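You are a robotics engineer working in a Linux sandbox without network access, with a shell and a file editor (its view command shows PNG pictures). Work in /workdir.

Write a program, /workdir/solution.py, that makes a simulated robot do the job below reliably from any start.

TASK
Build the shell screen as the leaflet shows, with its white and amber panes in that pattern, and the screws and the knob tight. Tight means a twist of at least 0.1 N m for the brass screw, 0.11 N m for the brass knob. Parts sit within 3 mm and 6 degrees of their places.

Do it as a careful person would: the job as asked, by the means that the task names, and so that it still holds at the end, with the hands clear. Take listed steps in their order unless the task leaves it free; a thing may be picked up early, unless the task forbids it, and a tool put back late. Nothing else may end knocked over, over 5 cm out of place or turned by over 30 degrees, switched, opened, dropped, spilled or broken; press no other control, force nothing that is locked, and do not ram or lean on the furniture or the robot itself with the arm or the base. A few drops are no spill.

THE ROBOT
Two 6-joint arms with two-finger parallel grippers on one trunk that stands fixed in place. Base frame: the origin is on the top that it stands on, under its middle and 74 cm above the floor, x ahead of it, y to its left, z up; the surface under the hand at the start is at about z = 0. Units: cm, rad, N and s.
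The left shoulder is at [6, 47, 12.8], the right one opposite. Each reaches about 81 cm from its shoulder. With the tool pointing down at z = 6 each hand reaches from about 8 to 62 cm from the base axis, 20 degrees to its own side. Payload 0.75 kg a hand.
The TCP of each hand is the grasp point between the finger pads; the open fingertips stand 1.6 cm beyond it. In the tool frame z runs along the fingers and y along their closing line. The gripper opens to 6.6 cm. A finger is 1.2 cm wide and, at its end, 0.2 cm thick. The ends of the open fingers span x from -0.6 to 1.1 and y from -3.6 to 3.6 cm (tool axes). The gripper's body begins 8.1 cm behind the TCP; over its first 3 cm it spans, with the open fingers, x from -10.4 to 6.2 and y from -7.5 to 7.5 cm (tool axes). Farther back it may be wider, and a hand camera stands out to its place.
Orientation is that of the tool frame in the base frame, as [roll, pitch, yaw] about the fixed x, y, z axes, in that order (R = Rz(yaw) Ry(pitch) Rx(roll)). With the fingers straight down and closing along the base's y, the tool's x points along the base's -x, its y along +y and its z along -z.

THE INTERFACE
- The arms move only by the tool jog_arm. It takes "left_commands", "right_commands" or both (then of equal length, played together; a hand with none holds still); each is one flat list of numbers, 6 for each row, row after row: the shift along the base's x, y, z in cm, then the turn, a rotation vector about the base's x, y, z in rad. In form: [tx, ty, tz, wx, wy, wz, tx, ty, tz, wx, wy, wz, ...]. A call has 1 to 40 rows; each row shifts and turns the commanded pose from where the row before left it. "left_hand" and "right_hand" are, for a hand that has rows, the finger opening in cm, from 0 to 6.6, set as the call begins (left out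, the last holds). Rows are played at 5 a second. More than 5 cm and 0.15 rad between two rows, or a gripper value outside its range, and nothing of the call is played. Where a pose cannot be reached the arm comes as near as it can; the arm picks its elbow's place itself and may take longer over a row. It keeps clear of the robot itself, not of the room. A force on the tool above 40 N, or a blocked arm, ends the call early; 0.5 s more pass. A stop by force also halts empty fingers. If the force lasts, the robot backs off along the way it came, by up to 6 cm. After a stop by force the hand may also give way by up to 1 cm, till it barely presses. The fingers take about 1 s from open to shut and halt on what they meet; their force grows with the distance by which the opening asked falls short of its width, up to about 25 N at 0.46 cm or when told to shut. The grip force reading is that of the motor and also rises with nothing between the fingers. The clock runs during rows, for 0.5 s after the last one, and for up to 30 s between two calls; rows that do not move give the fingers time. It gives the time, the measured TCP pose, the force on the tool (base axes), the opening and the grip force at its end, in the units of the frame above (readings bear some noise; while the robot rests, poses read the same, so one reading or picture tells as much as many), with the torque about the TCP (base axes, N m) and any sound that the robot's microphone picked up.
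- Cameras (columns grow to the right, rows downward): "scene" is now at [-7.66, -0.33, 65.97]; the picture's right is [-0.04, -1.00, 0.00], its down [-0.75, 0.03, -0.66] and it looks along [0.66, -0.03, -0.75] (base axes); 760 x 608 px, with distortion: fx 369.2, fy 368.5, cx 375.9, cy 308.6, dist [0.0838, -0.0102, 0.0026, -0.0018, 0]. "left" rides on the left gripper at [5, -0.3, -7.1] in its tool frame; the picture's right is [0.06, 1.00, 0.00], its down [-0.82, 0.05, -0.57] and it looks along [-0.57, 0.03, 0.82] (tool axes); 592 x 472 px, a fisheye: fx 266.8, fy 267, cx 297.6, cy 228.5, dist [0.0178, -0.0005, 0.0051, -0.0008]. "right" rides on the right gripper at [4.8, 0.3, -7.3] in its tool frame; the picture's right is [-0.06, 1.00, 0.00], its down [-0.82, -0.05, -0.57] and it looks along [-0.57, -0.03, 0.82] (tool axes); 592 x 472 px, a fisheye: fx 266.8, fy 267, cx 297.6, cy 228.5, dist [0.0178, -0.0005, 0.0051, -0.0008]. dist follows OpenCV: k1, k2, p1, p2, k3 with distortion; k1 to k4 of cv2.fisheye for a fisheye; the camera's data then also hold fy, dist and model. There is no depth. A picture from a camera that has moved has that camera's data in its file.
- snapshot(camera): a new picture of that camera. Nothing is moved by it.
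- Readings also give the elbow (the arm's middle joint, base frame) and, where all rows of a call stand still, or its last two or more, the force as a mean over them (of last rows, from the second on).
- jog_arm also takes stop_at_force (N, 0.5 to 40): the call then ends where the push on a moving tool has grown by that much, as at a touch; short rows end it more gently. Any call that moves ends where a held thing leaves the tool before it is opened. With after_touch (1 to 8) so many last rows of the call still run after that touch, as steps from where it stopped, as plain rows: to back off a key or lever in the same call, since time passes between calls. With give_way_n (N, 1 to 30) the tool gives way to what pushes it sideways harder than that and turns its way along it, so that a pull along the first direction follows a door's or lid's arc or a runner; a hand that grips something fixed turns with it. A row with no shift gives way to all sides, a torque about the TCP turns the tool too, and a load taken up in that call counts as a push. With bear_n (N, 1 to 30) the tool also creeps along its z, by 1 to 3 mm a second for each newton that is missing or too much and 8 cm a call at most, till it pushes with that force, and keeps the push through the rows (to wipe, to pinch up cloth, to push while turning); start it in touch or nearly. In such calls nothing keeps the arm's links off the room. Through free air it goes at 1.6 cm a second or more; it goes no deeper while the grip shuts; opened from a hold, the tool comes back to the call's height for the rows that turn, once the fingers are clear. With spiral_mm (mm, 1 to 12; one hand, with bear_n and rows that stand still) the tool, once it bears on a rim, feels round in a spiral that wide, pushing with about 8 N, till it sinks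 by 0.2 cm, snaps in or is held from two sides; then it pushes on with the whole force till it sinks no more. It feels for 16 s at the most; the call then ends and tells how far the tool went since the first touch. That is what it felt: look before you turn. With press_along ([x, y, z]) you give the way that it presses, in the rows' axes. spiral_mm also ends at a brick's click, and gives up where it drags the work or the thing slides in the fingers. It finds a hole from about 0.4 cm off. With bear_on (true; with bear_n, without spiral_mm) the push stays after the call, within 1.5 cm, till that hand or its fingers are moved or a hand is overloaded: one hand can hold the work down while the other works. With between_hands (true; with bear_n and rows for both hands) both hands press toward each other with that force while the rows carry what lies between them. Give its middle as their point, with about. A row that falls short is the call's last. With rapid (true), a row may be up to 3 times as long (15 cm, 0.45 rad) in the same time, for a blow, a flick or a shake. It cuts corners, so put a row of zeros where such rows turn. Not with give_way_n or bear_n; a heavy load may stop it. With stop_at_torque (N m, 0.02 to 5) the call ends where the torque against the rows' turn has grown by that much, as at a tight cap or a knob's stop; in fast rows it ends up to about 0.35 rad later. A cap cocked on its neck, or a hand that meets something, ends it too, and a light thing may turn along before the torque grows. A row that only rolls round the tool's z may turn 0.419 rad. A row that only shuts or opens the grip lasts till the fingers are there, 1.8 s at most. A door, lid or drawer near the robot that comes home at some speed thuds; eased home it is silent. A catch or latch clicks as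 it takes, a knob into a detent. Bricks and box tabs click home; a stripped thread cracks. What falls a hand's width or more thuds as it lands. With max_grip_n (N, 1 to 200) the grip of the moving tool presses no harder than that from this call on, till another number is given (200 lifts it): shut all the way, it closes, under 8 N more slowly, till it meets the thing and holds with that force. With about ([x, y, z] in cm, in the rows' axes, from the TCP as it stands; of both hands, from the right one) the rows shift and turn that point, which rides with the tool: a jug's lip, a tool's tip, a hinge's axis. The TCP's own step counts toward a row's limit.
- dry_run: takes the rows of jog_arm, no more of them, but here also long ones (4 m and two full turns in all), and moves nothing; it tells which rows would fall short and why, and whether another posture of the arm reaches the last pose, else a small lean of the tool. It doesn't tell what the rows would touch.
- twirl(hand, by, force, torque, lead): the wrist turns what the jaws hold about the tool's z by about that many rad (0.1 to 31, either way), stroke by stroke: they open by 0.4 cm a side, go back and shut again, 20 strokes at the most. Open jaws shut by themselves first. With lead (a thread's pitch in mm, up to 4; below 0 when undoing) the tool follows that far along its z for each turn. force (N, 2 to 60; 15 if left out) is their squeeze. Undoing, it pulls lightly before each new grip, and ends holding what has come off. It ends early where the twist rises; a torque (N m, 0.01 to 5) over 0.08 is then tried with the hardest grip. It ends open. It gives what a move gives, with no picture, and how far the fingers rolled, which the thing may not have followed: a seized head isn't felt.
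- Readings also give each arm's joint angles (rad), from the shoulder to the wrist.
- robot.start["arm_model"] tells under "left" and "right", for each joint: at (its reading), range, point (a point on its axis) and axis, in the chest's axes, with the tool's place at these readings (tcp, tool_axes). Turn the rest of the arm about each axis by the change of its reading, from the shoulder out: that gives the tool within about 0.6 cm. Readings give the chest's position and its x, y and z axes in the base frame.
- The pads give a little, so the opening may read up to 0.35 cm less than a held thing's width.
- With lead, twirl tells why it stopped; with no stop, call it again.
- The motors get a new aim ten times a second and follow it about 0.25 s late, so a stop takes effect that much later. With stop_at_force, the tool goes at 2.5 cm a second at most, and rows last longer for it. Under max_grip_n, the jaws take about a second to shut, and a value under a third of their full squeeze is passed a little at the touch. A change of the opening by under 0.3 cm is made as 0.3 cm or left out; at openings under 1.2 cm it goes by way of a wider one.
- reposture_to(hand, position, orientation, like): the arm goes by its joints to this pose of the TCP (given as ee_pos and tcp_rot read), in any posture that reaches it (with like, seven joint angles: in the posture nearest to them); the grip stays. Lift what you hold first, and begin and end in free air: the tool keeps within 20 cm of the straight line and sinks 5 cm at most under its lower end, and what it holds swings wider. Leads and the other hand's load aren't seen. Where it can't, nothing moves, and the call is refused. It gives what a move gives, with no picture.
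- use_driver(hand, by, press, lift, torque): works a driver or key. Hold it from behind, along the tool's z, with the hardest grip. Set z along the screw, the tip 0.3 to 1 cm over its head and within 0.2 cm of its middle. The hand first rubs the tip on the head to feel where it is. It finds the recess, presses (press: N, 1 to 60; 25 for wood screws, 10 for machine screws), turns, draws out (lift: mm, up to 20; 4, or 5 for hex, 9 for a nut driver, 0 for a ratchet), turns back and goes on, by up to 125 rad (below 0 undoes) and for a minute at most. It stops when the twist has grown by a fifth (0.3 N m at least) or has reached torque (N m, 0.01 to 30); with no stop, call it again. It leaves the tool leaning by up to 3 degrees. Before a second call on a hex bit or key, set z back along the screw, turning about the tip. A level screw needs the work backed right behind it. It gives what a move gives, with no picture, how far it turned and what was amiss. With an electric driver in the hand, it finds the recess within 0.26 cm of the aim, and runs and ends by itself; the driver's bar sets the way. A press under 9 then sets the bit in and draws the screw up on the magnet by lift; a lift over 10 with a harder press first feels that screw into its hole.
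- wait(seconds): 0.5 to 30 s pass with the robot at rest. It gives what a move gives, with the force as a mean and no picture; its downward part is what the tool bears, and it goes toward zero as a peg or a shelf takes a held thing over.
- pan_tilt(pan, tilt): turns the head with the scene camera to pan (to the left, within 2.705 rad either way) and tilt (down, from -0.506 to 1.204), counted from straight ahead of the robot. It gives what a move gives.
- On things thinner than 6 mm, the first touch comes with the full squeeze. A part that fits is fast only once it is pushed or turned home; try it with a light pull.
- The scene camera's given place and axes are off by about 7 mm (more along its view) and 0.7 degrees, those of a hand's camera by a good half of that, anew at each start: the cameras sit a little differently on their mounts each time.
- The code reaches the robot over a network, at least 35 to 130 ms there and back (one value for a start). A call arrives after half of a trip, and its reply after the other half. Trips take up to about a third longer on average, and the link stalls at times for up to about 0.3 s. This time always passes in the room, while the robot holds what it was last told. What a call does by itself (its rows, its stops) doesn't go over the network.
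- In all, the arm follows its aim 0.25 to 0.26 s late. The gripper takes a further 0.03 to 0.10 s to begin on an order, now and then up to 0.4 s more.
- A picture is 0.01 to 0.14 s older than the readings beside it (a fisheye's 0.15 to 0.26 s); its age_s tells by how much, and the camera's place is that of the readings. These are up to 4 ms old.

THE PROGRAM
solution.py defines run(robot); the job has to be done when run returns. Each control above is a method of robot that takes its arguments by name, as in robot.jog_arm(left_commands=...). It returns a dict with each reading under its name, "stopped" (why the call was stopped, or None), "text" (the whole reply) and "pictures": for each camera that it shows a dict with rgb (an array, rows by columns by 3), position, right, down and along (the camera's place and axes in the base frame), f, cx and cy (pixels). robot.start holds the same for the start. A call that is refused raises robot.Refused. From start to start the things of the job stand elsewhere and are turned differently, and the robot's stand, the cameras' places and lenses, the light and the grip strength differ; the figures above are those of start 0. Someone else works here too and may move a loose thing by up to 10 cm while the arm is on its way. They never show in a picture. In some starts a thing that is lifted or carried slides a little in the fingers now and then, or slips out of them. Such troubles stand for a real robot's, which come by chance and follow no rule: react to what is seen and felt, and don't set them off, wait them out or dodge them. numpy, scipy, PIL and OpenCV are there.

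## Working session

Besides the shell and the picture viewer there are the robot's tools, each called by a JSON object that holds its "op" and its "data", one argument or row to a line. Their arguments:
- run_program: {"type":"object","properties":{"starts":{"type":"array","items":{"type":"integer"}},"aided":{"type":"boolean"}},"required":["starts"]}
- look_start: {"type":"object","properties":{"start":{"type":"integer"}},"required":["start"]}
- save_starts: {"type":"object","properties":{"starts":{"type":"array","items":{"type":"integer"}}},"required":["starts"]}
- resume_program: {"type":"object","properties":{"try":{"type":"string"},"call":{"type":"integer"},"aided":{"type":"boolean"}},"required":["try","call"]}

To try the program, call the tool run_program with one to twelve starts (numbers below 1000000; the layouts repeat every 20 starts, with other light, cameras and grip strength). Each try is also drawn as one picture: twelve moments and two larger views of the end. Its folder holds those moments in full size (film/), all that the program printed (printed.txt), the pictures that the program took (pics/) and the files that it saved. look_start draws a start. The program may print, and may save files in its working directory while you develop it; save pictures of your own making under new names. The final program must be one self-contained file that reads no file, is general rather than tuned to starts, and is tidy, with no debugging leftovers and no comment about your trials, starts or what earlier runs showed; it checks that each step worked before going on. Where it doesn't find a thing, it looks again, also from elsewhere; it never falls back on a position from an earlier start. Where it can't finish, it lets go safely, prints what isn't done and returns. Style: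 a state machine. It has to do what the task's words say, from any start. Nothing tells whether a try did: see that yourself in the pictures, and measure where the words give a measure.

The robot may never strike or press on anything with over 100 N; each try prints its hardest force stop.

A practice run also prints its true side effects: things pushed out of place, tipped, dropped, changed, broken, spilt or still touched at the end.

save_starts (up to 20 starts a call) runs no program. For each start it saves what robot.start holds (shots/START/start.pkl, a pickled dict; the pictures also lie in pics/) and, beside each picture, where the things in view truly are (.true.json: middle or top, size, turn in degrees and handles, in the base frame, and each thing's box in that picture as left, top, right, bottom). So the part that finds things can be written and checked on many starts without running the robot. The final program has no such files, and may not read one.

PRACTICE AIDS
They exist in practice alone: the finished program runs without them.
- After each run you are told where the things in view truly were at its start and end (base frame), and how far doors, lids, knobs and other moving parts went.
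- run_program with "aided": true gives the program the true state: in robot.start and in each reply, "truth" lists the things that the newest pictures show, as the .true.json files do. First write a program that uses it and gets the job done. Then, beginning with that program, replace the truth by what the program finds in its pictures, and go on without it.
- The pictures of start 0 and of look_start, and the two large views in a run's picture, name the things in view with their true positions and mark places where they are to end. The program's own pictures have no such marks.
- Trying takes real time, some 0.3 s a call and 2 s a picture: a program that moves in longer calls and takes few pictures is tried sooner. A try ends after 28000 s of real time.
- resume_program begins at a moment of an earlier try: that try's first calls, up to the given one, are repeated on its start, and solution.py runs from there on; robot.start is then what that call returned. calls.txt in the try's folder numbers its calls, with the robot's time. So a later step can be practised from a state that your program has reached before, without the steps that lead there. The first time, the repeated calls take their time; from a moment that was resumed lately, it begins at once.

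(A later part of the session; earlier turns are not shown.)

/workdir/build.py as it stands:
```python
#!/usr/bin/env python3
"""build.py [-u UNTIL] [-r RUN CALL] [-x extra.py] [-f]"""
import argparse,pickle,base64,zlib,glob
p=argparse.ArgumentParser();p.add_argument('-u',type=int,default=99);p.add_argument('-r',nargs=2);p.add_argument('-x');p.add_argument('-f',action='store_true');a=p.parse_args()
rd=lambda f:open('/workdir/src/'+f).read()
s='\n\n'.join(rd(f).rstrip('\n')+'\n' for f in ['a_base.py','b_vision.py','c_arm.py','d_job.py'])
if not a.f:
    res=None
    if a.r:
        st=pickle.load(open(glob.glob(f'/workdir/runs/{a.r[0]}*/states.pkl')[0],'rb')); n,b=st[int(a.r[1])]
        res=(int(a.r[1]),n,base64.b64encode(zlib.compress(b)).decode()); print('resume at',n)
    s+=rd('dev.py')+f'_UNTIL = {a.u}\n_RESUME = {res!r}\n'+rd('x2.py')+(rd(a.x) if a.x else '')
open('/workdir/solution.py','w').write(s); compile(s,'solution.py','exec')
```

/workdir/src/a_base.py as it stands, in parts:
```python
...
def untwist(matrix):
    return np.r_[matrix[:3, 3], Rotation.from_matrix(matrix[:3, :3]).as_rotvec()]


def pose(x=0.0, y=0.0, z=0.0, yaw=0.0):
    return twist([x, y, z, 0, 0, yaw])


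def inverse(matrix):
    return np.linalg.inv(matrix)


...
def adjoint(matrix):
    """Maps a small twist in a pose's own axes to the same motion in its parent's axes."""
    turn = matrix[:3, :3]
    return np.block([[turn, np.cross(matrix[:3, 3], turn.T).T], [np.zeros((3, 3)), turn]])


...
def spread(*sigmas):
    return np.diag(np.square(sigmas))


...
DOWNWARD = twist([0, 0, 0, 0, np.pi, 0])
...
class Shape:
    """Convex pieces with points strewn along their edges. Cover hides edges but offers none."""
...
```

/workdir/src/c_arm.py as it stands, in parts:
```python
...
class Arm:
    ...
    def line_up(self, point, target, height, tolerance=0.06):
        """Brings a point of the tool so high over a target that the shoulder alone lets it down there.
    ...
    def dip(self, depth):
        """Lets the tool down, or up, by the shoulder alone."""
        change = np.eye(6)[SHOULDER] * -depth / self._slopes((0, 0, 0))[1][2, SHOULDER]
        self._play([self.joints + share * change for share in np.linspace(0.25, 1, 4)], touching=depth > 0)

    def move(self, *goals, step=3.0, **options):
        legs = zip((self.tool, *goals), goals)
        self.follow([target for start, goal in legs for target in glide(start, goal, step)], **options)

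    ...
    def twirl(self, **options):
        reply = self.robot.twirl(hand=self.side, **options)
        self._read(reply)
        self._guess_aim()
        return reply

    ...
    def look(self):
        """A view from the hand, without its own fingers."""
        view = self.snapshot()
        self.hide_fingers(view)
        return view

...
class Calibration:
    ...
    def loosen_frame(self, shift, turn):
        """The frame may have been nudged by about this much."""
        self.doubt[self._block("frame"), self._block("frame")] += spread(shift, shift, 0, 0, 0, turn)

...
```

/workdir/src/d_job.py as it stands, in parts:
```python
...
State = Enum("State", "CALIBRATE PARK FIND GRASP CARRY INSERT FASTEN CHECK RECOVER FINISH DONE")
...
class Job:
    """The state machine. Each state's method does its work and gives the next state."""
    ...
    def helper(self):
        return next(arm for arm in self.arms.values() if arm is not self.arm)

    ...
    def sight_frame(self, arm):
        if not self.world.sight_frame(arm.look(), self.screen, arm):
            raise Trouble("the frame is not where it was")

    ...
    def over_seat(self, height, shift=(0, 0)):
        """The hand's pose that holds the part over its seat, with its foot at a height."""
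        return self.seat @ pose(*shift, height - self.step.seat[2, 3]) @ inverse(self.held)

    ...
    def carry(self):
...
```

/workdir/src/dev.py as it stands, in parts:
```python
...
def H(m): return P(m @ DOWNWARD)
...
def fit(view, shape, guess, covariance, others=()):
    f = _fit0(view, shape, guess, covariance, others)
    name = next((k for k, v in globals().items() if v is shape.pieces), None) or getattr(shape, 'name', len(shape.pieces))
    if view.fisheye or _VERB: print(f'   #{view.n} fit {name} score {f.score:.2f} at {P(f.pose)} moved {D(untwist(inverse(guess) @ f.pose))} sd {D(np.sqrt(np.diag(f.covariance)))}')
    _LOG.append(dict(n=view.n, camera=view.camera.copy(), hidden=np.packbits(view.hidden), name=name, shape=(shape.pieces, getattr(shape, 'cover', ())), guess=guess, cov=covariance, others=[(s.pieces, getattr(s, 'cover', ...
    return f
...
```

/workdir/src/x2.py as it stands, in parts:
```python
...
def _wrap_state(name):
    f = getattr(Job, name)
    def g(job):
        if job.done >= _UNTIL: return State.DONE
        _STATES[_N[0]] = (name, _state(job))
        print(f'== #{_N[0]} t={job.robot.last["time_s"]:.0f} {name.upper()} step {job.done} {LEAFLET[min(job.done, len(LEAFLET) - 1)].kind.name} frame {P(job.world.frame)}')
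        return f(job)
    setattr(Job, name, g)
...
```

View /workdir/tmp/a.png

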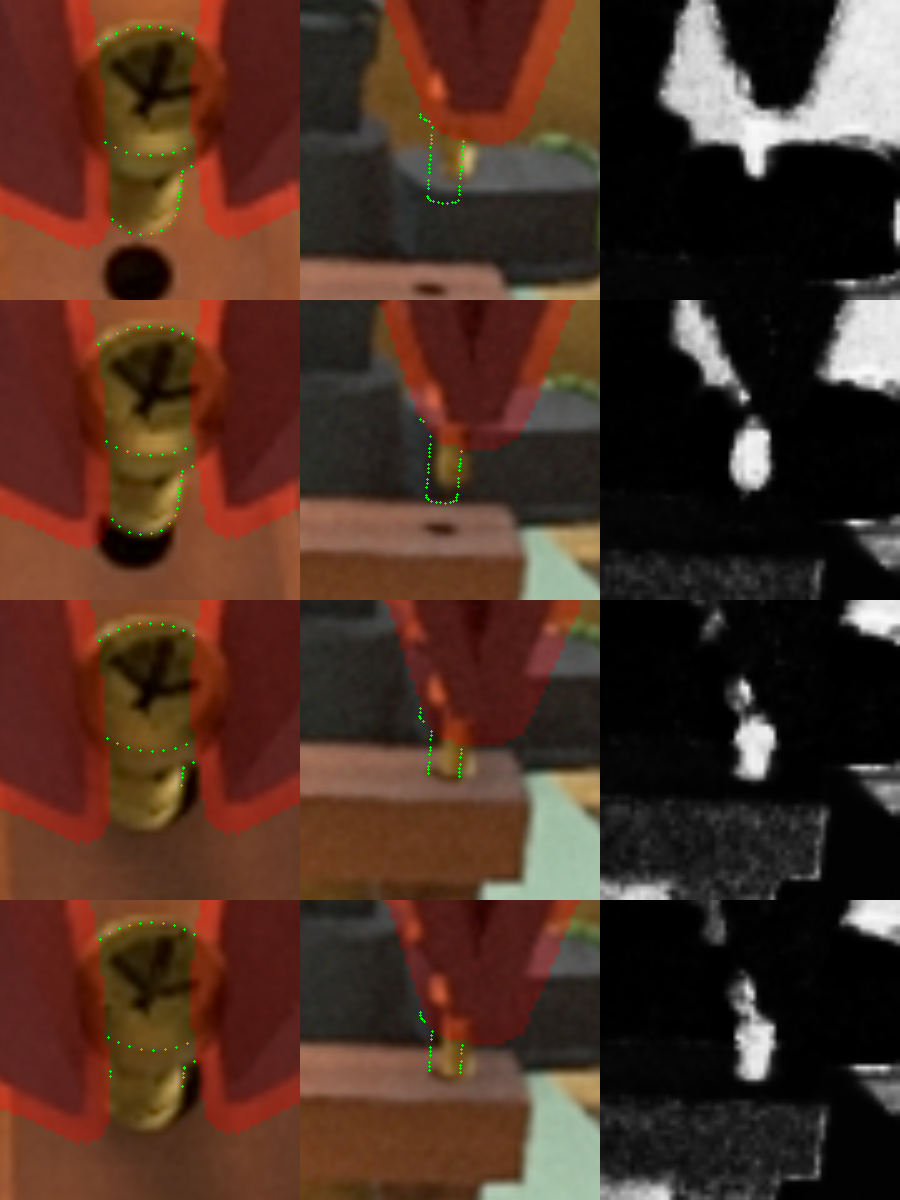

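```bash
cd /workdir && cat > src/x3.py <<'E'
def _own(s):
    arm = s.arm
    s.world.loosen_frame(0.05, 0.004)
    view = arm.look()
    s.world.sight_frame(view, s.screen, arm, [(Shape(s.kind.pieces), arm.tool @ s.held)])
    to_part = adjoint(pose(z=2))
    f = fit(view, Shape(s.kind.pieces), arm.tool @ s.held, to_part @ spread(0.1, 0.03, 0.03, 0.015, 0.03, 0.01) @ to_part.T)
    if f.score > .4: s.held = inverse(arm.tool) @ f.pose
    print("   own", s.foot(), np.degrees(untwist(inverse(s.seat) @ arm.tool @ s.held)[3:]), 'held', s.held[:3, 3])
def _peck(s, shift, depth):
    arm, kind = s.arm, s.kind
    foot = s.held[:3, 3]
    n = arm.line_up(foot, carry(s.over_seat(kind.entry, shift), foot), 0.35, .05)
    print("   lined up", shift, n, s.foot())
    _own(s)
    arm.dip(s.foot()[2] - kind.entry + depth)
    print("   dipped", s.foot(), s.robot.last[arm.side + "_ft_force"])
def _insert(s):
    arm, kind = s.arm, s.kind
    arm.move(s.over_seat(kind.entry + 0.5, (0, 0.45)), step=0.6)
    _peck(s, (0, 0.45), 0.8)
    ray = s.held[:3, 3] - arm.mount[:3, 3]
    s.held[:3, 3] += ray / ray[2] * (s.foot()[2] - kind.entry)
    _own(s); s.helper.look()
    arm.dip(-0.6)
    for k, shift in enumerate([(0, 0), (0, 0), (0, 0), (0.07, 0), (-.07, 0), (0, .07), (0, -.07), (.12, 0), (0, 0), (0, 0), (0, 0), (0, 0), (0, 0)]):
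        _peck(s, shift, 0.7)
        _own(s)
        deep = s.foot()[2] < kind.entry - 0.25
        print('PECK', k, shift, 'IN' if deep else 'out', s.foot())
        if deep:
            arm.move(s.over_seat(kind.entry - 1.5), step=0.4, touching=True)
            _own(s)
            if k >= 7: s.helper.look(); return State.FASTEN
            arm.move(s.over_seat(kind.entry + 0.5), step=0.4)
        else: arm.dip(-0.6)
    return State.FASTEN
def _fasten(s): return State.DONE
Job.insert = _insert; Job.fasten = _fasten
_wrap_state('insert'); _wrap_state('fasten')
E
./build.py -r 020 573 -x x3.py
```

```text
resume at check
```

{"op": "resume_program", "data": {
  "try": "020_start0",
  "call": 573,
  "aided": true
}}

```text
start 0: the program ran to its end; ended at 1177 s after 97 calls; force stops 0; side effects: screen screw0 is still touched; picture: runs/022_start0/film.png
truly, at the start (base frame, cm): screen frame middle [34.3, 2.7, 8.4], turned -4.0 degrees; white pane middle [24.2, 33.4, 3.4], turned -100.0 degrees; amber pane middle [36.1, 31.3, 3.4], turned -100.0 degrees; white pane middle [28.2, 32.7, 3.4], turned -100.0 degrees; amber pane middle [40.0, 30.6, 3.4], turned -100.0 degrees; white pane middle [32.1, 32.0, 3.4], turned -100.0 degrees; amber pane middle [43.9, 29.9, 3.4], turned -100.0 degrees; grooved post middle [26.2, 21.9, 8.3], turned -100.0 degrees; grooved post middle [38.0, 19.8, 8.3], turned -100.0 degrees; cross bar middle [35.1, -28.7, 1.2], turned -94.0 degrees; cross bar middle [30.3, -28.1, 1.2], turned -103.0 degrees; cross bar middle [25.6, -27.4, 1.2], turned -96.0 degrees; top rail middle [34.0, -21.7, 1.9], turned -8.0 degrees; brass screw middle [41.7, -35.8, 1.4], turned -98.0 degrees; brass screw middle [41.3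, -39.3, 1.4], turned -98.0 degrees; brass knob middle [42.0, -29.6, 1.8], turned -98.0 degrees
truly, at the end (base frame, cm): screen frame middle [23.9, -1.7, 8.4], turned -7.0 degrees; white pane middle [17.3, -0.9, 6.0], turned -6.0 degrees; amber pane middle [23.9, -1.6, 6.0], turned -6.0 degrees; white pane middle [30.5, -2.4, 6.0], turned -8.0 degrees; amber pane middle [17.3, -0.9, 13.6], turned -6.0 degrees; white pane middle [23.9, -1.6, 13.6], turned -7.0 degrees; amber pane middle [30.5, -2.4, 13.6], turned -8.0 degrees; grooved post middle [20.6, -1.2, 8.9], turned -7.0 degrees; grooved post middle [27.2, -2.0, 8.9], turned -7.0 degrees; cross bar middle [30.6, -2.4, 9.8], turned 173.0 degrees; cross bar middle [17.3, -0.9, 9.8], turned 174.0 degrees; cross bar middle [23.9, -1.6, 9.8], turned 173.0 degrees; top rail middle [23.9, -1.6, 17.6], turned -7.0 degrees; brass screw middle [13.4, -0.4, 17.7], turned -120.0 degrees; pane rack middle [32.5, 27.5, 1.2], turned -99.0 degrees; rail tray middle [32.9, -29.6, 0.7], turned -98.0 degrees
[0.03 -0.05 -0.01|-0.1 -0.0 -0.0] sd [0.03 0.02 0.03|0.0 0.1 0.1]
   #650 fit SCREW score 0.76 at (13.59,-0.14,17.68|-0.6,-0.3,-7.2) moved [0.02 -0.01 0.00|-0.2 -0.0 -0.0] sd [0.03 0.03 0.03|0.7 1.0 0.6]
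   own [-0.04  0.   17.7 ] [-0.54 -0.26 -0.02] held [-0.22 -0.03  2.78]
PECK 5 (0, 0.07) out [-0.04  0.   17.7 ]
   lined up (0, -0.07) 3 [-0.   -0.13 18.24]
   #655 fit 34 score 0.80 at (24.11,-1.47,-0.01|-0.0,-0.0,-7.2) moved [-0.02 0.01 0.01|0.0 0.0 0.1] sd [0.03 0.01 0.03|0.0 0.1 0.1]
   #655 fit SCREW score 0.82 at (13.58,-0.28,18.21|-0.1,-0.4,-7.2) moved [-0.01 0.00 0.00|0.0 -0.1 0.0] sd [0.03 0.03 0.03|0.7 0.9 0.6]
   own [-0.01 -0.14 18.24] [-0.1  -0.38 -0.06] held [-0.22 -0.03  2.78]
   dipped [ 0.   -0.1  17.67] [-2.9, -12.0, -6.0]
   #657 fit 34 score 0.79 at (24.10,-1.47,-0.02|-0.0,-0.0,-7.2) moved [-0.01 -0.00 0.00|-0.0 -0.0 0.0] sd [0.03 0.01 0.03|0.0 0.1 0.1]
   #657 fit SCREW score 0.80 at (13.59,-0.25,17.63|-1.2,-0.1,-7.2) moved [0.00 -0.00 0.00|-0.1 0.2 0.0] sd [0.03 0.02 0.03|0.7 1.0 0.6]
   own [ 0.01 -0.1  17.66] [-1.18 -0.1  -0.02] held [-0.22 -0.03  2.78]
PECK 6 (0, -0.07) out [ 0.01 -0.1  17.66]
   lined up (0.12, 0) 6 [ 0.1   0.01 18.  ]
   #665 fit 34 score 0.75 at (24.12,-1.46,-0.03|0.0,-0.0,-7.2) moved [0.01 0.02 -0.00|0.0 -0.0 0.0] sd [0.04 0.01 0.03|0.0 0.1 0.1]
   #665 fit SCREW score 0.86 at (13.70,-0.17,17.95|-0.5,-0.4,-7.3) moved [0.01 0.00 0.00|0.0 -0.2 -0.0] sd [0.03 0.02 0.03|0.7 0.9 0.6]
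   own [ 0.09 -0.01 17.98] [-0.52 -0.38 -0.13] held [-0.23 -0.03  2.77]
   dipped [ 0.06 -0.04 17.35] [-0.6, -2.8, -0.8]
   #667 fit 34 score 0.79 at (24.09,-1.48,-0.02|0.0,-0.0,-7.2) moved [-0.02 -0.00 0.00|0.0 -0.0 -0.0] sd [0.03 0.01 0.03|0.0 0.1 0.1]
   #667 fit SCREW score 0.78 at (13.69,-0.21,17.31|-1.4,-1.4,-7.2) moved [0.03 0.01 -0.00|0.2 -1.2 -0.0] sd [0.03 0.03 0.03|0.7 1.1 0.6]
   own [ 0.11 -0.04 17.34] [-1.36 -1.41 -0.06] held [-0.26 -0.02  2.77]
PECK 7 (0.12, 0) IN [ 0.11 -0.04 17.34]
   #668 right -> (13.75,-0.17,19.08|0.1,8.8,-7.2) err [0.05 -0.02 0.29|0.3 -0.2 -0.3] F [0.9, 6.1, 2.6] w 0.97 T
   #669 fit 34 score 0.73 at (24.13,-1.44,-0.01|0.0,-0.1,-7.1) moved [0.03 0.06 0.01|0.0 -0.0 0.1] sd [0.04 0.01 0.02|0.0 0.1 0.1]
   #669 fit SCREW score 0.54 at (13.69,-0.20,16.60|0.3,-0.6,-7.3) moved [0.06 0.01 0.00|0.0 -0.3 -0.0] sd [0.06 0.04 0.03|0.9 1.6 0.6]
   own [ 0.11 -0.04 16.63] [ 0.35 -0.53 -0.21] held [-0.32 -0.01  2.76]
== #670 t=1177 FASTEN step 12 screw frame (24.10,-1.46,-0.02|-0.0,-0.0,-7.1)
calls 670 real 216
```

```bash
cd /workdir && grep -v "fit 34 score 0.[789]" runs/022*/printed.txt | cut -c1-190 | head -120
```

```text
== #573 t=1031 CHECK step 11 top rail frame (24.00,-2.17,-0.01|-0.0,0.0,-11.2)
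   #574 right -> (22.00,-31.00,26.00|0.0,-0.0,34.4) err [0.13 0.07 0.14|-0.1 -0.4 -0.2] F [3.6, 2.1, 2.4] w 6.55 
   #575 left -> (27.11,13.54,25.13|-0.0,-37.3,-101.1) err [-0.02 0.11 -0.13|0.3 -0.3 -0.0] F [-3.8, 1.2, -4.5] w 6.57 
   #576 fit 33 score 0.79 at (24.00,-2.15,-0.03|-0.0,0.0,-11.2) moved [-0.00 0.02 -0.01|0.0 0.0 -0.0] sd [0.02 0.02 0.03|0.1 0.1 0.1]
   #576 fit RAIL score 0.84 at (24.02,-2.15,16.13|-0.3,0.2,-11.2) moved [0.00 0.01 -0.00|-0.3 0.2 -0.1] sd [0.06 0.05 0.03|0.4 0.3 0.6]
CHECK top rail 0.8420282359750335 [ 0.    0.01 -0.   -0.    0.   -0.  ]
== #576 t=1038 PARK step 12 screw frame (24.01,-2.16,-0.01|-0.0,0.0,-11.2)
== #576 t=1038 FIND step 12 screw frame (24.01,-2.16,-0.01|-0.0,0.0,-11.2)
   #578 right -> (41.84,-35.81,9.55|0.0,-0.0,17.3) err [-0.04 -0.20 -0.14|-0.1 -0.2 -0.1] F [-2.3, -0.9, -1.9] w 4.05 
   #579 fit SCREW score 0.90 at (41.77,-35.68,0.39|-0.0,0.0,17.3) moved [-0.03 0.14 -0.00|-0.0 0.0 -0.1] sd [0.04 0.03 0.08|0.6 0.6 4.5]
== #579 t=1044 GRASP step 12 screw frame (24.01,-2.16,-0.01|-0.0,0.0,-11.2)
   #580 right -> (41.77,-35.68,6.54|0.0,-0.0,17.6) err [0.06 0.15 0.15|-0.1 -0.1 0.1] F [-0.3, 0.2, -1.7] w 3.07 
   #581 fit SCREW score 0.84 at (41.78,-35.72,0.40|0.0,-0.0,17.6) moved [-0.01 -0.04 0.01|0.0 -0.0 0.0] sd [0.04 0.03 0.08|0.6 0.6 1.7]
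   #582 right -> (41.78,-35.72,4.35|-0.0,-0.0,17.6) err [0.06 0.08 0.13|-0.1 -0.3 0.2] F [0.4, 0.8, 0.3] w 3.07 
   #583 right -> (41.78,-35.72,3.55|-0.0,-0.0,17.6) err [-0.00 -0.02 -0.15|0.1 -0.0 0.1] F [0.4, 1.0, -0.8] w 3.07 
   #585 right -> (41.82,-35.73,7.40|-0.0,-0.2,17.6) err [-0.04 -0.01 -0.37|-0.1 0.4 -0.2] F [-3.4, -1.0, -4.1] w 0.97 
   #586 fit SCREW score 0.82 at (41.88,-35.76,4.05|-0.0,-1.1,17.4) moved [0.11 -0.01 0.01|-0.0 -1.2 -0.0] sd [0.05 0.02 0.08|0.7 1.0 0.6]
== #586 t=1055 CARRY step 12 screw frame (24.01,-2.16,-0.01|-0.0,0.0,-11.2)
   #587 left -> (20.51,14.85,23.81|-0.0,-37.3,-101.1) err [-0.04 -0.25 0.31|-0.6 -0.7 -0.1] F [1.1, -2.7, 2.3] w 6.57 
   #588 right -> (13.59,-0.09,22.42|-0.0,1.3,-11.2) err [-0.05 -0.05 0.82|1.1 -0.1 -0.3] F [1.1, 6.0, 3.9] w 0.97 
   #589 fit SCREW score 0.87 at (13.62,-0.11,20.20|1.0,-0.5,-11.6) moved [-0.01 -0.01 -0.02|-0.2 -0.6 0.0] sd [0.05 0.02 0.08|0.7 1.1 0.6]
   seen right [-0.05 -0.02 20.23] [ 1.04 -0.46 -0.51]
   #590 fit SCREW score 0.08 at (13.65,-0.11,20.21|1.0,-0.5,-11.6) moved [-0.00 0.00 0.01|0.0 -0.0 0.0] sd [0.05 0.04 0.11|0.7 1.1 0.6]
   seen left [-0.06 -0.02 20.22] [ 1.05 -0.49 -0.49]
== #590 t=1064 INSERT step 12 screw frame (24.10,-2.15,-0.02|-0.0,-0.0,-11.1)
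   #591 right -> (13.79,0.36,21.32|0.2,1.9,-11.1) err [-0.14 -0.03 -0.07|-0.2 0.2 -0.0] F [-1.3, -9.5, -5.1] w 0.97 
   lined up (0, 0.45) 3 [ 0.    0.45 18.26]
   #595 fit SCREW score 0.91 at (13.80,0.29,18.26|-0.2,1.2,-11.3) moved [0.01 -0.00 0.01|-0.0 1.0 -0.0] sd [0.03 0.02 0.03|0.7 0.9 0.6]
   own [-0.    0.4  18.28] [-0.13  1.26 -0.1 ] held [-0.12 -0.03  3.01]
   dipped [-0.04  0.38 17.61] [-1.7, -12.6, -4.1]
   #597 fit SCREW score 0.90 at (13.66,0.30,17.78|-1.1,1.1,-11.3) moved [-0.01 0.00 -0.00|0.2 -0.1 -0.0] sd [0.03 0.02 0.03|0.7 0.9 0.6]
   own [-0.12  0.39 17.8 ] [-1.08  1.14 -0.12] held [-0.   -0.01  2.79]
   lined up (0, 0) 3 [-0.02 -0.06 18.34]
   #603 fit SCREW score 0.86 at (13.73,-0.17,18.32|-1.4,1.2,-11.4) moved [-0.00 0.00 -0.00|0.1 0.0 -0.0] sd [0.03 0.02 0.03|0.7 0.8 0.6]
   own [ 0.04 -0.07 18.34] [-1.37  1.25 -0.17] held [-0.   -0.01  2.79]
   dipped [-0.02  0.07 17.12] [-0.1, -5.0, -3.3]
   #605 fit SCREW score 0.49 at (13.69,-0.01,17.11|-2.6,1.3,-11.4) moved [-0.01 -0.01 -0.00|-0.0 0.2 -0.0] sd [0.06 0.03 0.03|0.8 1.5 0.6]
   own [-0.    0.06 17.13] [-2.56  1.31 -0.07] held [ 0.01 -0.02  2.79]
PECK 0 (0, 0) IN [-0.    0.06 17.13]
   #606 right -> (13.73,-0.06,19.09|-0.0,0.8,-11.3) err [-0.05 -0.02 0.41|0.7 -0.1 -0.2] F [0.5, -1.6, -1.6] w 0.97 T
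   #607 fit SCREW score 0.53 at (13.69,-0.11,16.75|0.6,-0.3,-11.6) moved [0.02 0.01 0.00|0.0 -0.4 0.0] sd [0.05 0.04 0.03|0.8 1.5 0.6]
   own [ 0.06 -0.03 16.78] [ 0.63 -0.29 -1.03] held [-0.01 -0.01  2.79]
   #608 right -> (13.69,-0.06,21.09|-0.1,1.2,-10.6) err [-0.10 -0.04 -0.02|-0.2 0.1 0.0] F [0.4, 7.5, 2.7] w 0.97 
   lined up (0, 0) 4 [-0.04 -0.09 18.23]
   #613 fit SCREW score 0.85 at (13.66,-0.19,18.20|-0.4,-1.2,-10.7) moved [0.01 -0.01 -0.00|-0.2 -1.1 0.0] sd [0.03 0.02 0.03|0.7 0.9 0.6]
   own [ 0.06  0.04 18.23] [-0.37 -1.18 -0.97] held [-0.02 -0.02  2.79]
   dipped [ 0.08  0.04 17.28] [-1.4, -0.3, -0.3]
   #615 fit SCREW score 0.51 at (13.71,-0.17,17.24|-1.5,-1.5,-10.8) moved [0.01 0.00 -0.00|0.1 -0.3 0.0] sd [0.05 0.03 0.03|0.7 1.4 0.6]
   own [ 0.1  -0.01 17.27] [-1.54 -1.42 -0.96] held [-0.03 -0.02  2.79]
PECK 1 (0, 0) IN [ 0.1  -0.01 17.27]
   #616 right -> (13.71,-0.14,19.09|-0.0,2.6,-9.8) err [-0.01 -0.09 0.41|0.5 -0.0 -0.1] F [-3.0, -8.5, -6.1] w 0.97 T
   #617 fit SCREW score 0.57 at (13.66,-0.21,16.71|0.5,-0.6,-9.9) moved [0.03 0.01 0.00|-0.0 -0.6 -0.0] sd [0.06 0.04 0.03|0.9 1.5 0.6]
   own [ 0.06 -0.06 16.74] [ 0.53 -0.56 -0.39] held [-0.06 -0.01  2.79]
   #618 right -> (13.70,-0.14,21.09|-0.0,3.2,-9.5) err [0.12 -0.07 -0.06|-0.1 0.0 -0.2] F [-0.3, -6.6, -5.0] w 0.97 
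   lined up (0, 0) 4 [-0.04 -0.05 18.3 ]
   #623 fit SCREW score 0.90 at (13.60,-0.22,18.24|-0.2,-1.8,-9.6) moved [0.02 -0.02 -0.01|-0.1 -1.7 -0.0] sd [0.03 0.02 0.03|0.7 1.0 0.6]
   own [ 0.02 -0.05 18.26] [-0.16 -1.75 -0.26] held [-0.08 -0.03  2.79]
   dipped [ 0.06 -0.01 17.12] [2.5, 7.8, 2.7]
   #625 fit SCREW score 0.35 at (13.65,-0.23,17.05|-1.9,-1.3,-9.6) moved [0.01 -0.01 -0.00|-0.1 0.5 -0.0] sd [0.06 0.03 0.03|0.8 1.6 0.6]
   own [ 0.01 -0.09 17.08] [-1.79 -1.7  -0.22] held [-0.08 -0.03  2.79]
PECK 2 (0, 0) IN [ 0.01 -0.09 17.08]
   #626 right -> (13.80,-0.14,19.09|0.1,5.0,-9.4) err [-0.10 0.02 0.30|0.6 -0.1 0.1] F [0.9, 6.6, 3.9] w 0.97 T
   #627 fit 34 score 0.41 at (23.88,-1.76,-0.04|0.0,0.1,-9.3) moved [-0.22 0.08 -0.02|0.0 0.1 0.1] sd [0.02 0.03 0.03|0.1 0.1 0.1]
   #627 fit SCREW score 0.53 at (13.57,-0.10,16.62|0.7,-0.2,-9.4) moved [0.04 0.01 0.00|0.0 -0.2 -0.0] sd [0.06 0.04 0.03|0.9 1.5 0.6]
   own [-0.08  0.03 16.64] [ 0.7  -0.2   0.03] held [-0.12 -0.02  2.79]
   #628 right -> (13.77,-0.14,21.09|0.1,5.1,-9.4) err [-0.04 -0.06 -0.08|-0.3 0.1 0.1] F [1.1, 6.9, 2.7] w 0.97 
   lined up (0.07, 0) 1 [ 0.07 -0.09 18.24]
   #630 fit 34 score 0.41 at (23.90,-1.79,-0.04|-0.0,0.1,-8.8) moved [-0.20 0.05 -0.02|0.0 0.1 0.7] sd [0.03 0.03 0.03|0.1 0.1 0.2]
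   #630 fit SCREW score 0.85 at (13.68,-0.26,18.19|-0.2,-1.4,-9.5) moved [0.01 0.00 -0.00|0.1 -1.4 -0.0] sd [0.03 0.02 0.03|0.7 1.0 0.6]
   own [ 0.06 -0.12 18.22] [-0.14 -1.4  -0.03] held [-0.13 -0.02  2.79]
   dipped [ 0.04 -0.05 17.49] [0.2, 2.1, 0.6]
   #632 fit SCREW score 0.82 at (13.84,-0.23,17.48|-1.2,-2.1,-9.7) moved [0.02 -0.02 -0.00|-0.1 -0.6 -0.0] sd [0.03 0.02 0.03|0.7 0.9 0.6]
   own [ 0.23 -0.05 17.51] [-1.18 -2.05 -2.27] held [-0.16 -0.04  2.79]
PECK 3 (0.07, 0) IN [ 0.23 -0.05 17.51]
   #633 right -> (13.81,-0.14,19.09|0.2,7.2,-7.4) err [0.02 -0.07 0.34|0.3 -0.2 -0.2] F [0.3, 0.8, 2.0] w 0.97 T
   #634 fit SCREW score 0.57 at (13.69,-0.22,16.62|0.4,-0.3,-7.7) moved [0.02 0.00 0.00|-0.0 -0.2 0.0] sd [0.05 0.04 0.03|0.8 1.5 0.6]
   own [ 0.08 -0.07 16.65] [ 0.43 -0.32 -0.3 ] held [-0.18 -0.04  2.79]
   #635 right -> (13.80,-0.13,21.09|0.2,7.3,-7.3) err [-0.01 -0.12 -0.23|0.0 -0.2 0.3] F [-0.2, 1.8, -0.6] w 0.97 
   lined up (-0.07, 0) 6 [-0.1 -0.  18.2]
   #642 fit SCREW score 0.81 at (13.49,-0.12,18.14|0.2,0.5,-7.2) moved [-0.05 0.03 -0.00|0.3 0.7 -0.0] sd [0.03 0.03 0.03|0.7 0.9 0.6]
   own [-0.13  0.05 18.17] [ 0.19  0.54 -0.  ] held [-0.13 -0.01  2.8 ]
   dipped [-0.1   0.15 17.72] [0.2, -2.8, 2.8]
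   #644 fit SCREW score 0.82 at (13.59,-0.07,17.68|-0.5,-0.2,-7.2) moved [0.09 -0.01 0.00|-0.2 -0.7 -0.0] sd [0.03 0.02 0.03|0.7 0.9 0.6]
   own [-0.02  0.1  17.71] [-0.51 -0.14 -0.02] held [-0.21 -0.03  2.78]
PECK 4 (-0.07, 0) out [-0.02  0.1  17.71]
   lined up (0, 0.07) 2 [-0.04  0.02 18.02]
   #648 fit SCREW score 0.73 at (13.55,-0.14,17.98|0.1,-0.3,-7.2) moved [-0.00 0.01 0.00|0.0 -0.1 0.0] sd [0.03 0.03 0.03|0.7 1.0 0.6]
   own [-0.06 -0.01 18.01] [ 0.09 -0.29 -0.06] held [-0.21 -0.02  2.78]
   dipped [-0.04  0.01 17.7 ] [-1.3, -6.3, -3.2]
   #650 fit SCREW score 0.76 at (13.59,-0.14,17.68|-0.6,-0.3,-7.2) moved [0.02 -0.01 0.00|-0.2 -0.0 -0.0] sd [0.03 0.03 0.03|0.7 1.0 0.6]
   own [-0.04  0.   17.7 ] [-0.54 -0.26 -0.02] held [-0.22 -0.03  2.78]
PECK 5 (0, 0.07) out [-0.04  0.   17.7 ]
   lined up (0, -0.07) 3 [-0.   -0.13 18.24]
   #655 fit SCREW score 0.82 at (13.58,-0.28,18.21|-0.1,-0.4,-7.2) moved [-0.01 0.00 0.00|0.0 -0.1 0.0] sd [0.03 0.03 0.03|0.7 0.9 0.6]
   own [-0.01 -0.14 18.24] [-0.1  -0.38 -0.06] held [-0.22 -0.03  2.78]
   dipped [ 0.   -0.1  17.67] [-2.9, -12.0, -6.0]
   #657 fit SCREW score 0.80 at (13.59,-0.25,17.63|-1.2,-0.1,-7.2) moved [0.00 -0.00 0.00|-0.1 0.2 0.0] sd [0.03 0.02 0.03|0.7 1.0 0.6]
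   own [ 0.01 -0.1  17.66] [-1.18 -0.1  -0.02] held [-0.22 -0.03  2.78]
PECK 6 (0, -0.07) out [ 0.01 -0.1  17.66]
   lined up (0.12, 0) 6 [ 0.1   0.01 18.  ]
   #665 fit SCREW score 0.86 at (13.70,-0.17,17.95|-0.5,-0.4,-7.3) moved [0.01 0.00 0.00|0.0 -0.2 -0.0] sd [0.03 0.02 0.03|0.7 0.9 0.6]
   own [ 0.09 -0.01 17.98] [-0.52 -0.38 -0.13] held [-0.23 -0.03  2.77]
   dipped [ 0.06 -0.04 17.35] [-0.6, -2.8, -0.8]
   #667 fit SCREW score 0.78 at (13.69,-0.21,17.31|-1.4,-1.4,-7.2) moved [0.03 0.01 -0.00|0.2 -1.2 -0.0] sd [0.03 0.03 0.03|0.7 1.1 0.6]
   own [ 0.11 -0.04 17.34] [-1.36 -1.41 -0.06] held [-0.26 -0.02  2.77]
PECK 7 (0.12, 0) IN [ 0.11 -0.04 17.34]
   #668 right -> (13.75,-0.17,19.08|0.1,8.8,-7.2) err [0.05 -0.02 0.29|0.3 -0.2 -0.3] F [0.9, 6.1, 2.6] w 0.97 T
   #669 fit SCREW score 0.54 at (13.69,-0.20,16.60|0.3,-0.6,-7.3) moved [0.06 0.01 0.00|0.0 -0.3 -0.0] sd [0.06 0.04 0.03|0.9 1.6 0.6]
   own [ 0.11 -0.04 16.63] [ 0.35 -0.53 -0.21] held [-0.32 -0.01  2.76]
== #670 t=1177 FASTEN step 12 screw frame (24.10,-1.46,-0.02|-0.0,-0.0,-7.1)
calls 670 real 216
```

```bash
cd /workdir && tail -12 runs/021*/calls.txt | cut -c1-200; cat > src/x3.py <<'E'
def _own(s, fitit=True):
    arm = s.arm
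    s.world.loosen_frame(0.05, 0.004)
    view = arm.look()
    s.world.sight_frame(view, s.screen, arm, [(Shape(s.kind.pieces), arm.tool @ s.held)])
    if not fitit: return
    to_part = adjoint(pose(z=2))
    f = fit(view, Shape(s.kind.pieces), arm.tool @ s.held, to_part @ spread(0.1, 0.03, 0.03, 0.015, 0.03, 0.01) @ to_part.T)
    if f.score > .4: s.held[:3, 3] = (inverse(arm.tool) @ f.pose)[:3, 3]
    print("   own", s.foot(), H(arm.tool), 'held', s.held[:3, 3])
def _peck(s, shift, depth):
    arm, kind = s.arm, s.kind
    foot = s.held[:3, 3]
    n = arm.line_up(foot, carry(s.over_seat(kind.entry, shift), foot), 0.35, .05)
    print("   lined up", shift, n, s.foot())
    _own(s)
    arm.dip(s.foot()[2] - kind.entry + depth)
    print("   dipped", s.foot(), s.robot.last[arm.side + "_ft_force"])
def _insert(s):
    arm, kind = s.arm, s.kind
    s.held[:3, :3] = DOWNWARD[:3, :3]
    ray = s.held[:3, 3] - arm.mount[:3, 3]
    s.held[:3, 3] += ray / ray[2] * -.25
    arm.move(s.over_seat(kind.entry + 0.5), step=0.6)
    for k in range(8):
        _peck(s, (0, 0), 0.7)
        _own(s)
        deep = s.foot()[2] < kind.entry - 0.25
        print('PECK', k, 'IN' if deep else 'out', s.foot())
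        if deep:
            arm.move(s.over_seat(kind.entry - 1.3), step=0.4, touching=True)
            _own(s); s.helper.look()
            return State.FASTEN
        else: arm.dip(-0.6)
    return State.DONE
def _fasten(s):
    arm = s.arm
    for k in range(3):
        r = arm.twirl(by=(3, 6, 20)[k], torque=.2, lead=1.0)
        print('TWIRL', r['time_s'], H(arm.tool), s.foot(), r['right_torque'], r['right_ft_force'], arm.width)
        _own(s, False); s.helper.look()
        if 'nothing' in r['text']: break
    return State.DONE
Job.insert = _insert; Job.fasten = _fasten
_wrap_state('insert'); _wrap_state('fasten')
E
./build.py -r 020 573 -x x3.py
```

```text
598 1074.7 s snapshot
599 1075.0 s snapshot
600 1077.5 s jog_arm
601 1077.7 s snapshot
602 1078.0 s snapshot
603 1082.7 s jog_arm
604 1140.7 s twirl
605 1140.8 s snapshot
606 1143.1 s jog_arm
607 1150.2 s jog_arm
608 1154.2 s jog_arm
609 1154.3 s snapshot
resume at check
```

{"op": "resume_program", "data": {
  "try": "020_start0",
  "call": 573,
  "aided": true
}}

```text
start 0: the program ran to its end; ended at 1195 s after 37 calls; force stops 0; side effects: screen screw0 is still touched; picture: runs/023_start0/film.png
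truly, at the start (base frame, cm): screen frame middle [34.3, 2.7, 8.4], turned -4.0 degrees; white pane middle [24.2, 33.4, 3.4], turned -100.0 degrees; amber pane middle [36.1, 31.3, 3.4], turned -100.0 degrees; white pane middle [28.2, 32.7, 3.4], turned -100.0 degrees; amber pane middle [40.0, 30.6, 3.4], turned -100.0 degrees; white pane middle [32.1, 32.0, 3.4], turned -100.0 degrees; amber pane middle [43.9, 29.9, 3.4], turned -100.0 degrees; grooved post middle [26.2, 21.9, 8.3], turned -100.0 degrees; grooved post middle [38.0, 19.8, 8.3], turned -100.0 degrees; cross bar middle [35.1, -28.7, 1.2], turned -94.0 degrees; cross bar middle [30.3, -28.1, 1.2], turned -103.0 degrees; cross bar middle [25.6, -27.4, 1.2], turned -96.0 degrees; top rail middle [34.0, -21.7, 1.9], turned -8.0 degrees; brass screw middle [41.7, -35.8, 1.4], turned -98.0 degrees; brass screw middle [41.3, -39.3, 1.4], turned -98.0 degrees; brass knob middle [42.0, -29.6, 1.8], turned -98.0 degrees
truly, at the end (base frame, cm): screen frame middle [23.9, -2.3, 8.4], turned -11.0 degrees; white pane middle [17.4, -1.0, 6.0], turned -11.0 degrees; amber pane middle [24.0, -2.3, 6.0], turned -11.0 degrees; white pane middle [30.5, -3.6, 6.0], turned -11.0 degrees; amber pane middle [17.4, -1.0, 13.6], turned -11.0 degrees; white pane middle [23.9, -2.2, 13.6], turned -11.0 degrees; amber pane middle [30.5, -3.6, 13.6], turned -12.0 degrees; grooved post middle [20.7, -1.6, 8.9], turned -11.0 degrees; grooved post middle [27.2, -2.9, 8.9], turned -12.0 degrees; cross bar middle [30.5, -3.5, 9.8], turned 169.0 degrees; cross bar middle [17.4, -1.0, 9.8], turned 169.0 degrees; cross bar middle [24.0, -2.3, 9.8], turned 169.0 degrees; top rail middle [23.9, -2.3, 17.6], turned -11.0 degrees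; brass screw middle [13.6, -0.3, 17.7], turned 131.0 degrees; pane rack middle [32.5, 27.5, 1.2], turned -99.0 degrees; rail tray middle [32.9, -29.6, 0.7], turned -98.0 degrees
#596 fit 34 score 0.81 at (24.09,-2.15,-0.04|0.0,-0.1,-11.2) moved [0.03 0.00 -0.02|0.0 -0.1 -0.0] sd [0.02 0.02 0.03|0.0 0.1 0.1]
   #596 fit SCREW score 0.78 at (13.62,-0.13,18.15|-0.1,-0.7,-10.9) moved [-0.01 0.01 -0.00|0.1 -0.9 -0.0] sd [0.03 0.03 0.03|0.7 1.0 0.6]
   own [-0.03 -0.03 18.17] (13.61,-0.17,21.08|-0.2,0.2,-10.9) held [-0.02  0.05  2.94]
   dipped [-0.01  0.16 17.14] [-0.7, -0.6, -1.4]
   #598 fit 34 score 0.82 at (24.08,-2.17,-0.06|-0.2,-0.1,-11.4) moved [0.03 0.01 -0.04|-0.1 -0.0 -0.2] sd [0.02 0.02 0.02|0.0 0.1 0.1]
   #598 fit SCREW score 0.59 at (13.66,0.08,17.14|-1.2,0.1,-11.0) moved [-0.03 0.00 -0.00|0.0 -0.1 0.0] sd [0.05 0.04 0.03|0.8 1.6 0.6]
   own [-0.04  0.06 17.17] (13.69,0.09,20.08|-1.2,0.3,-11.0) held [0.01 0.05 2.94]
PECK 0 IN [-0.04  0.06 17.17]
   #599 right -> (13.69,-0.04,19.44|-0.0,-0.0,-11.4) err [-0.01 0.04 0.22|0.8 0.3 -0.1] F [0.8, 10.3, 7.2] w 0.97 T
   #600 fit 34 score 0.80 at (24.07,-2.07,-0.03|-0.0,-0.1,-11.4) moved [-0.00 0.03 -0.00|-0.0 -0.0 -0.0] sd [0.02 0.01 0.02|0.0 0.1 0.1]
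   #600 fit SCREW score 0.50 at (13.72,0.07,16.72|0.7,0.0,-11.5) moved [0.04 -0.00 0.00|-0.0 -0.3 0.0] sd [0.06 0.04 0.03|0.8 1.6 0.6]
   own [ 0.04  0.03 16.75] (13.70,-0.01,19.66|0.7,0.3,-11.5) held [-0.03  0.04  2.93]
== #601 t=1079 FASTEN step 12 screw frame (24.05,-2.06,-0.02|-0.0,-0.0,-11.4)
   #602 twirl STOP the arm has no room for the strokes fingers rolled: 1.169 / strokes: 4 / stopped: the arm has no room for the strokes
TWIRL 1116.0 (13.67,-0.24,19.64|-0.7,0.2,-91.8) [ 0.06 -0.3  16.74] [-0.07, -0.05, 0.03] [1.2, 1.7, -0.6] 0.99
   #603 fit 34 score 0.81 at (24.17,-2.04,0.04|0.0,-0.2,-11.4) moved [0.12 0.05 0.06|0.0 -0.1 0.1] sd [0.01 0.01 0.02|0.0 0.1 0.0]
   #605 twirl STOP the arm has no room for the strokes fingers rolled: 0.192 / strokes: 3 / stopped: the arm has no room for the strokes
TWIRL 1160.0 (13.63,-0.37,20.00|-1.1,0.2,-83.5) [ 0.02 -0.44 17.09] [-0.27, -0.03, 0.09] [0.2, 3.9, 3.7] 0.94
   #606 fit 34 score 0.79 at (24.03,-2.03,-0.00|-0.0,-0.1,-11.2) moved [-0.04 0.01 0.02|-0.0 -0.0 0.2] sd [0.01 0.01 0.02|0.0 0.0 0.0]
   #608 twirl STOP the arm has no room for the strokes fingers rolled: 0.419 / strokes: 3 / stopped: the arm has no room for the strokes
TWIRL 1194.4 (13.58,-0.40,19.62|-2.1,0.1,-94.6) [-0.05 -0.47 16.71] [-0.03, -0.07, 0.01] [0.2, 4.8, 0.4] 1.01
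   #609 fit 34 score 0.82 at (24.03,-2.07,0.01|0.0,0.0,-11.2) moved [0.00 -0.04 0.03|0.0 0.0 0.0] sd [0.01 0.01 0.02|0.0 0.1 0.0]
calls 610 real 234
```

```bash
cd /workdir && python3 tmp/fv.py 023 600 603 606 609 601 604 607 610 -z 1.6 -c 4 --raw -g 1.3 --crop 166,90,456,340; ls runs/023*/film
```

```text
00_1029s.png
01_1029s.png
02_1038s.png
03_1038s.png
04_1038s.png
05_1116s.png
06_1116s.png
07_1194s.png
08_1194s.png
09_1194s.png
10_1195s.png
11_1195s.png
```

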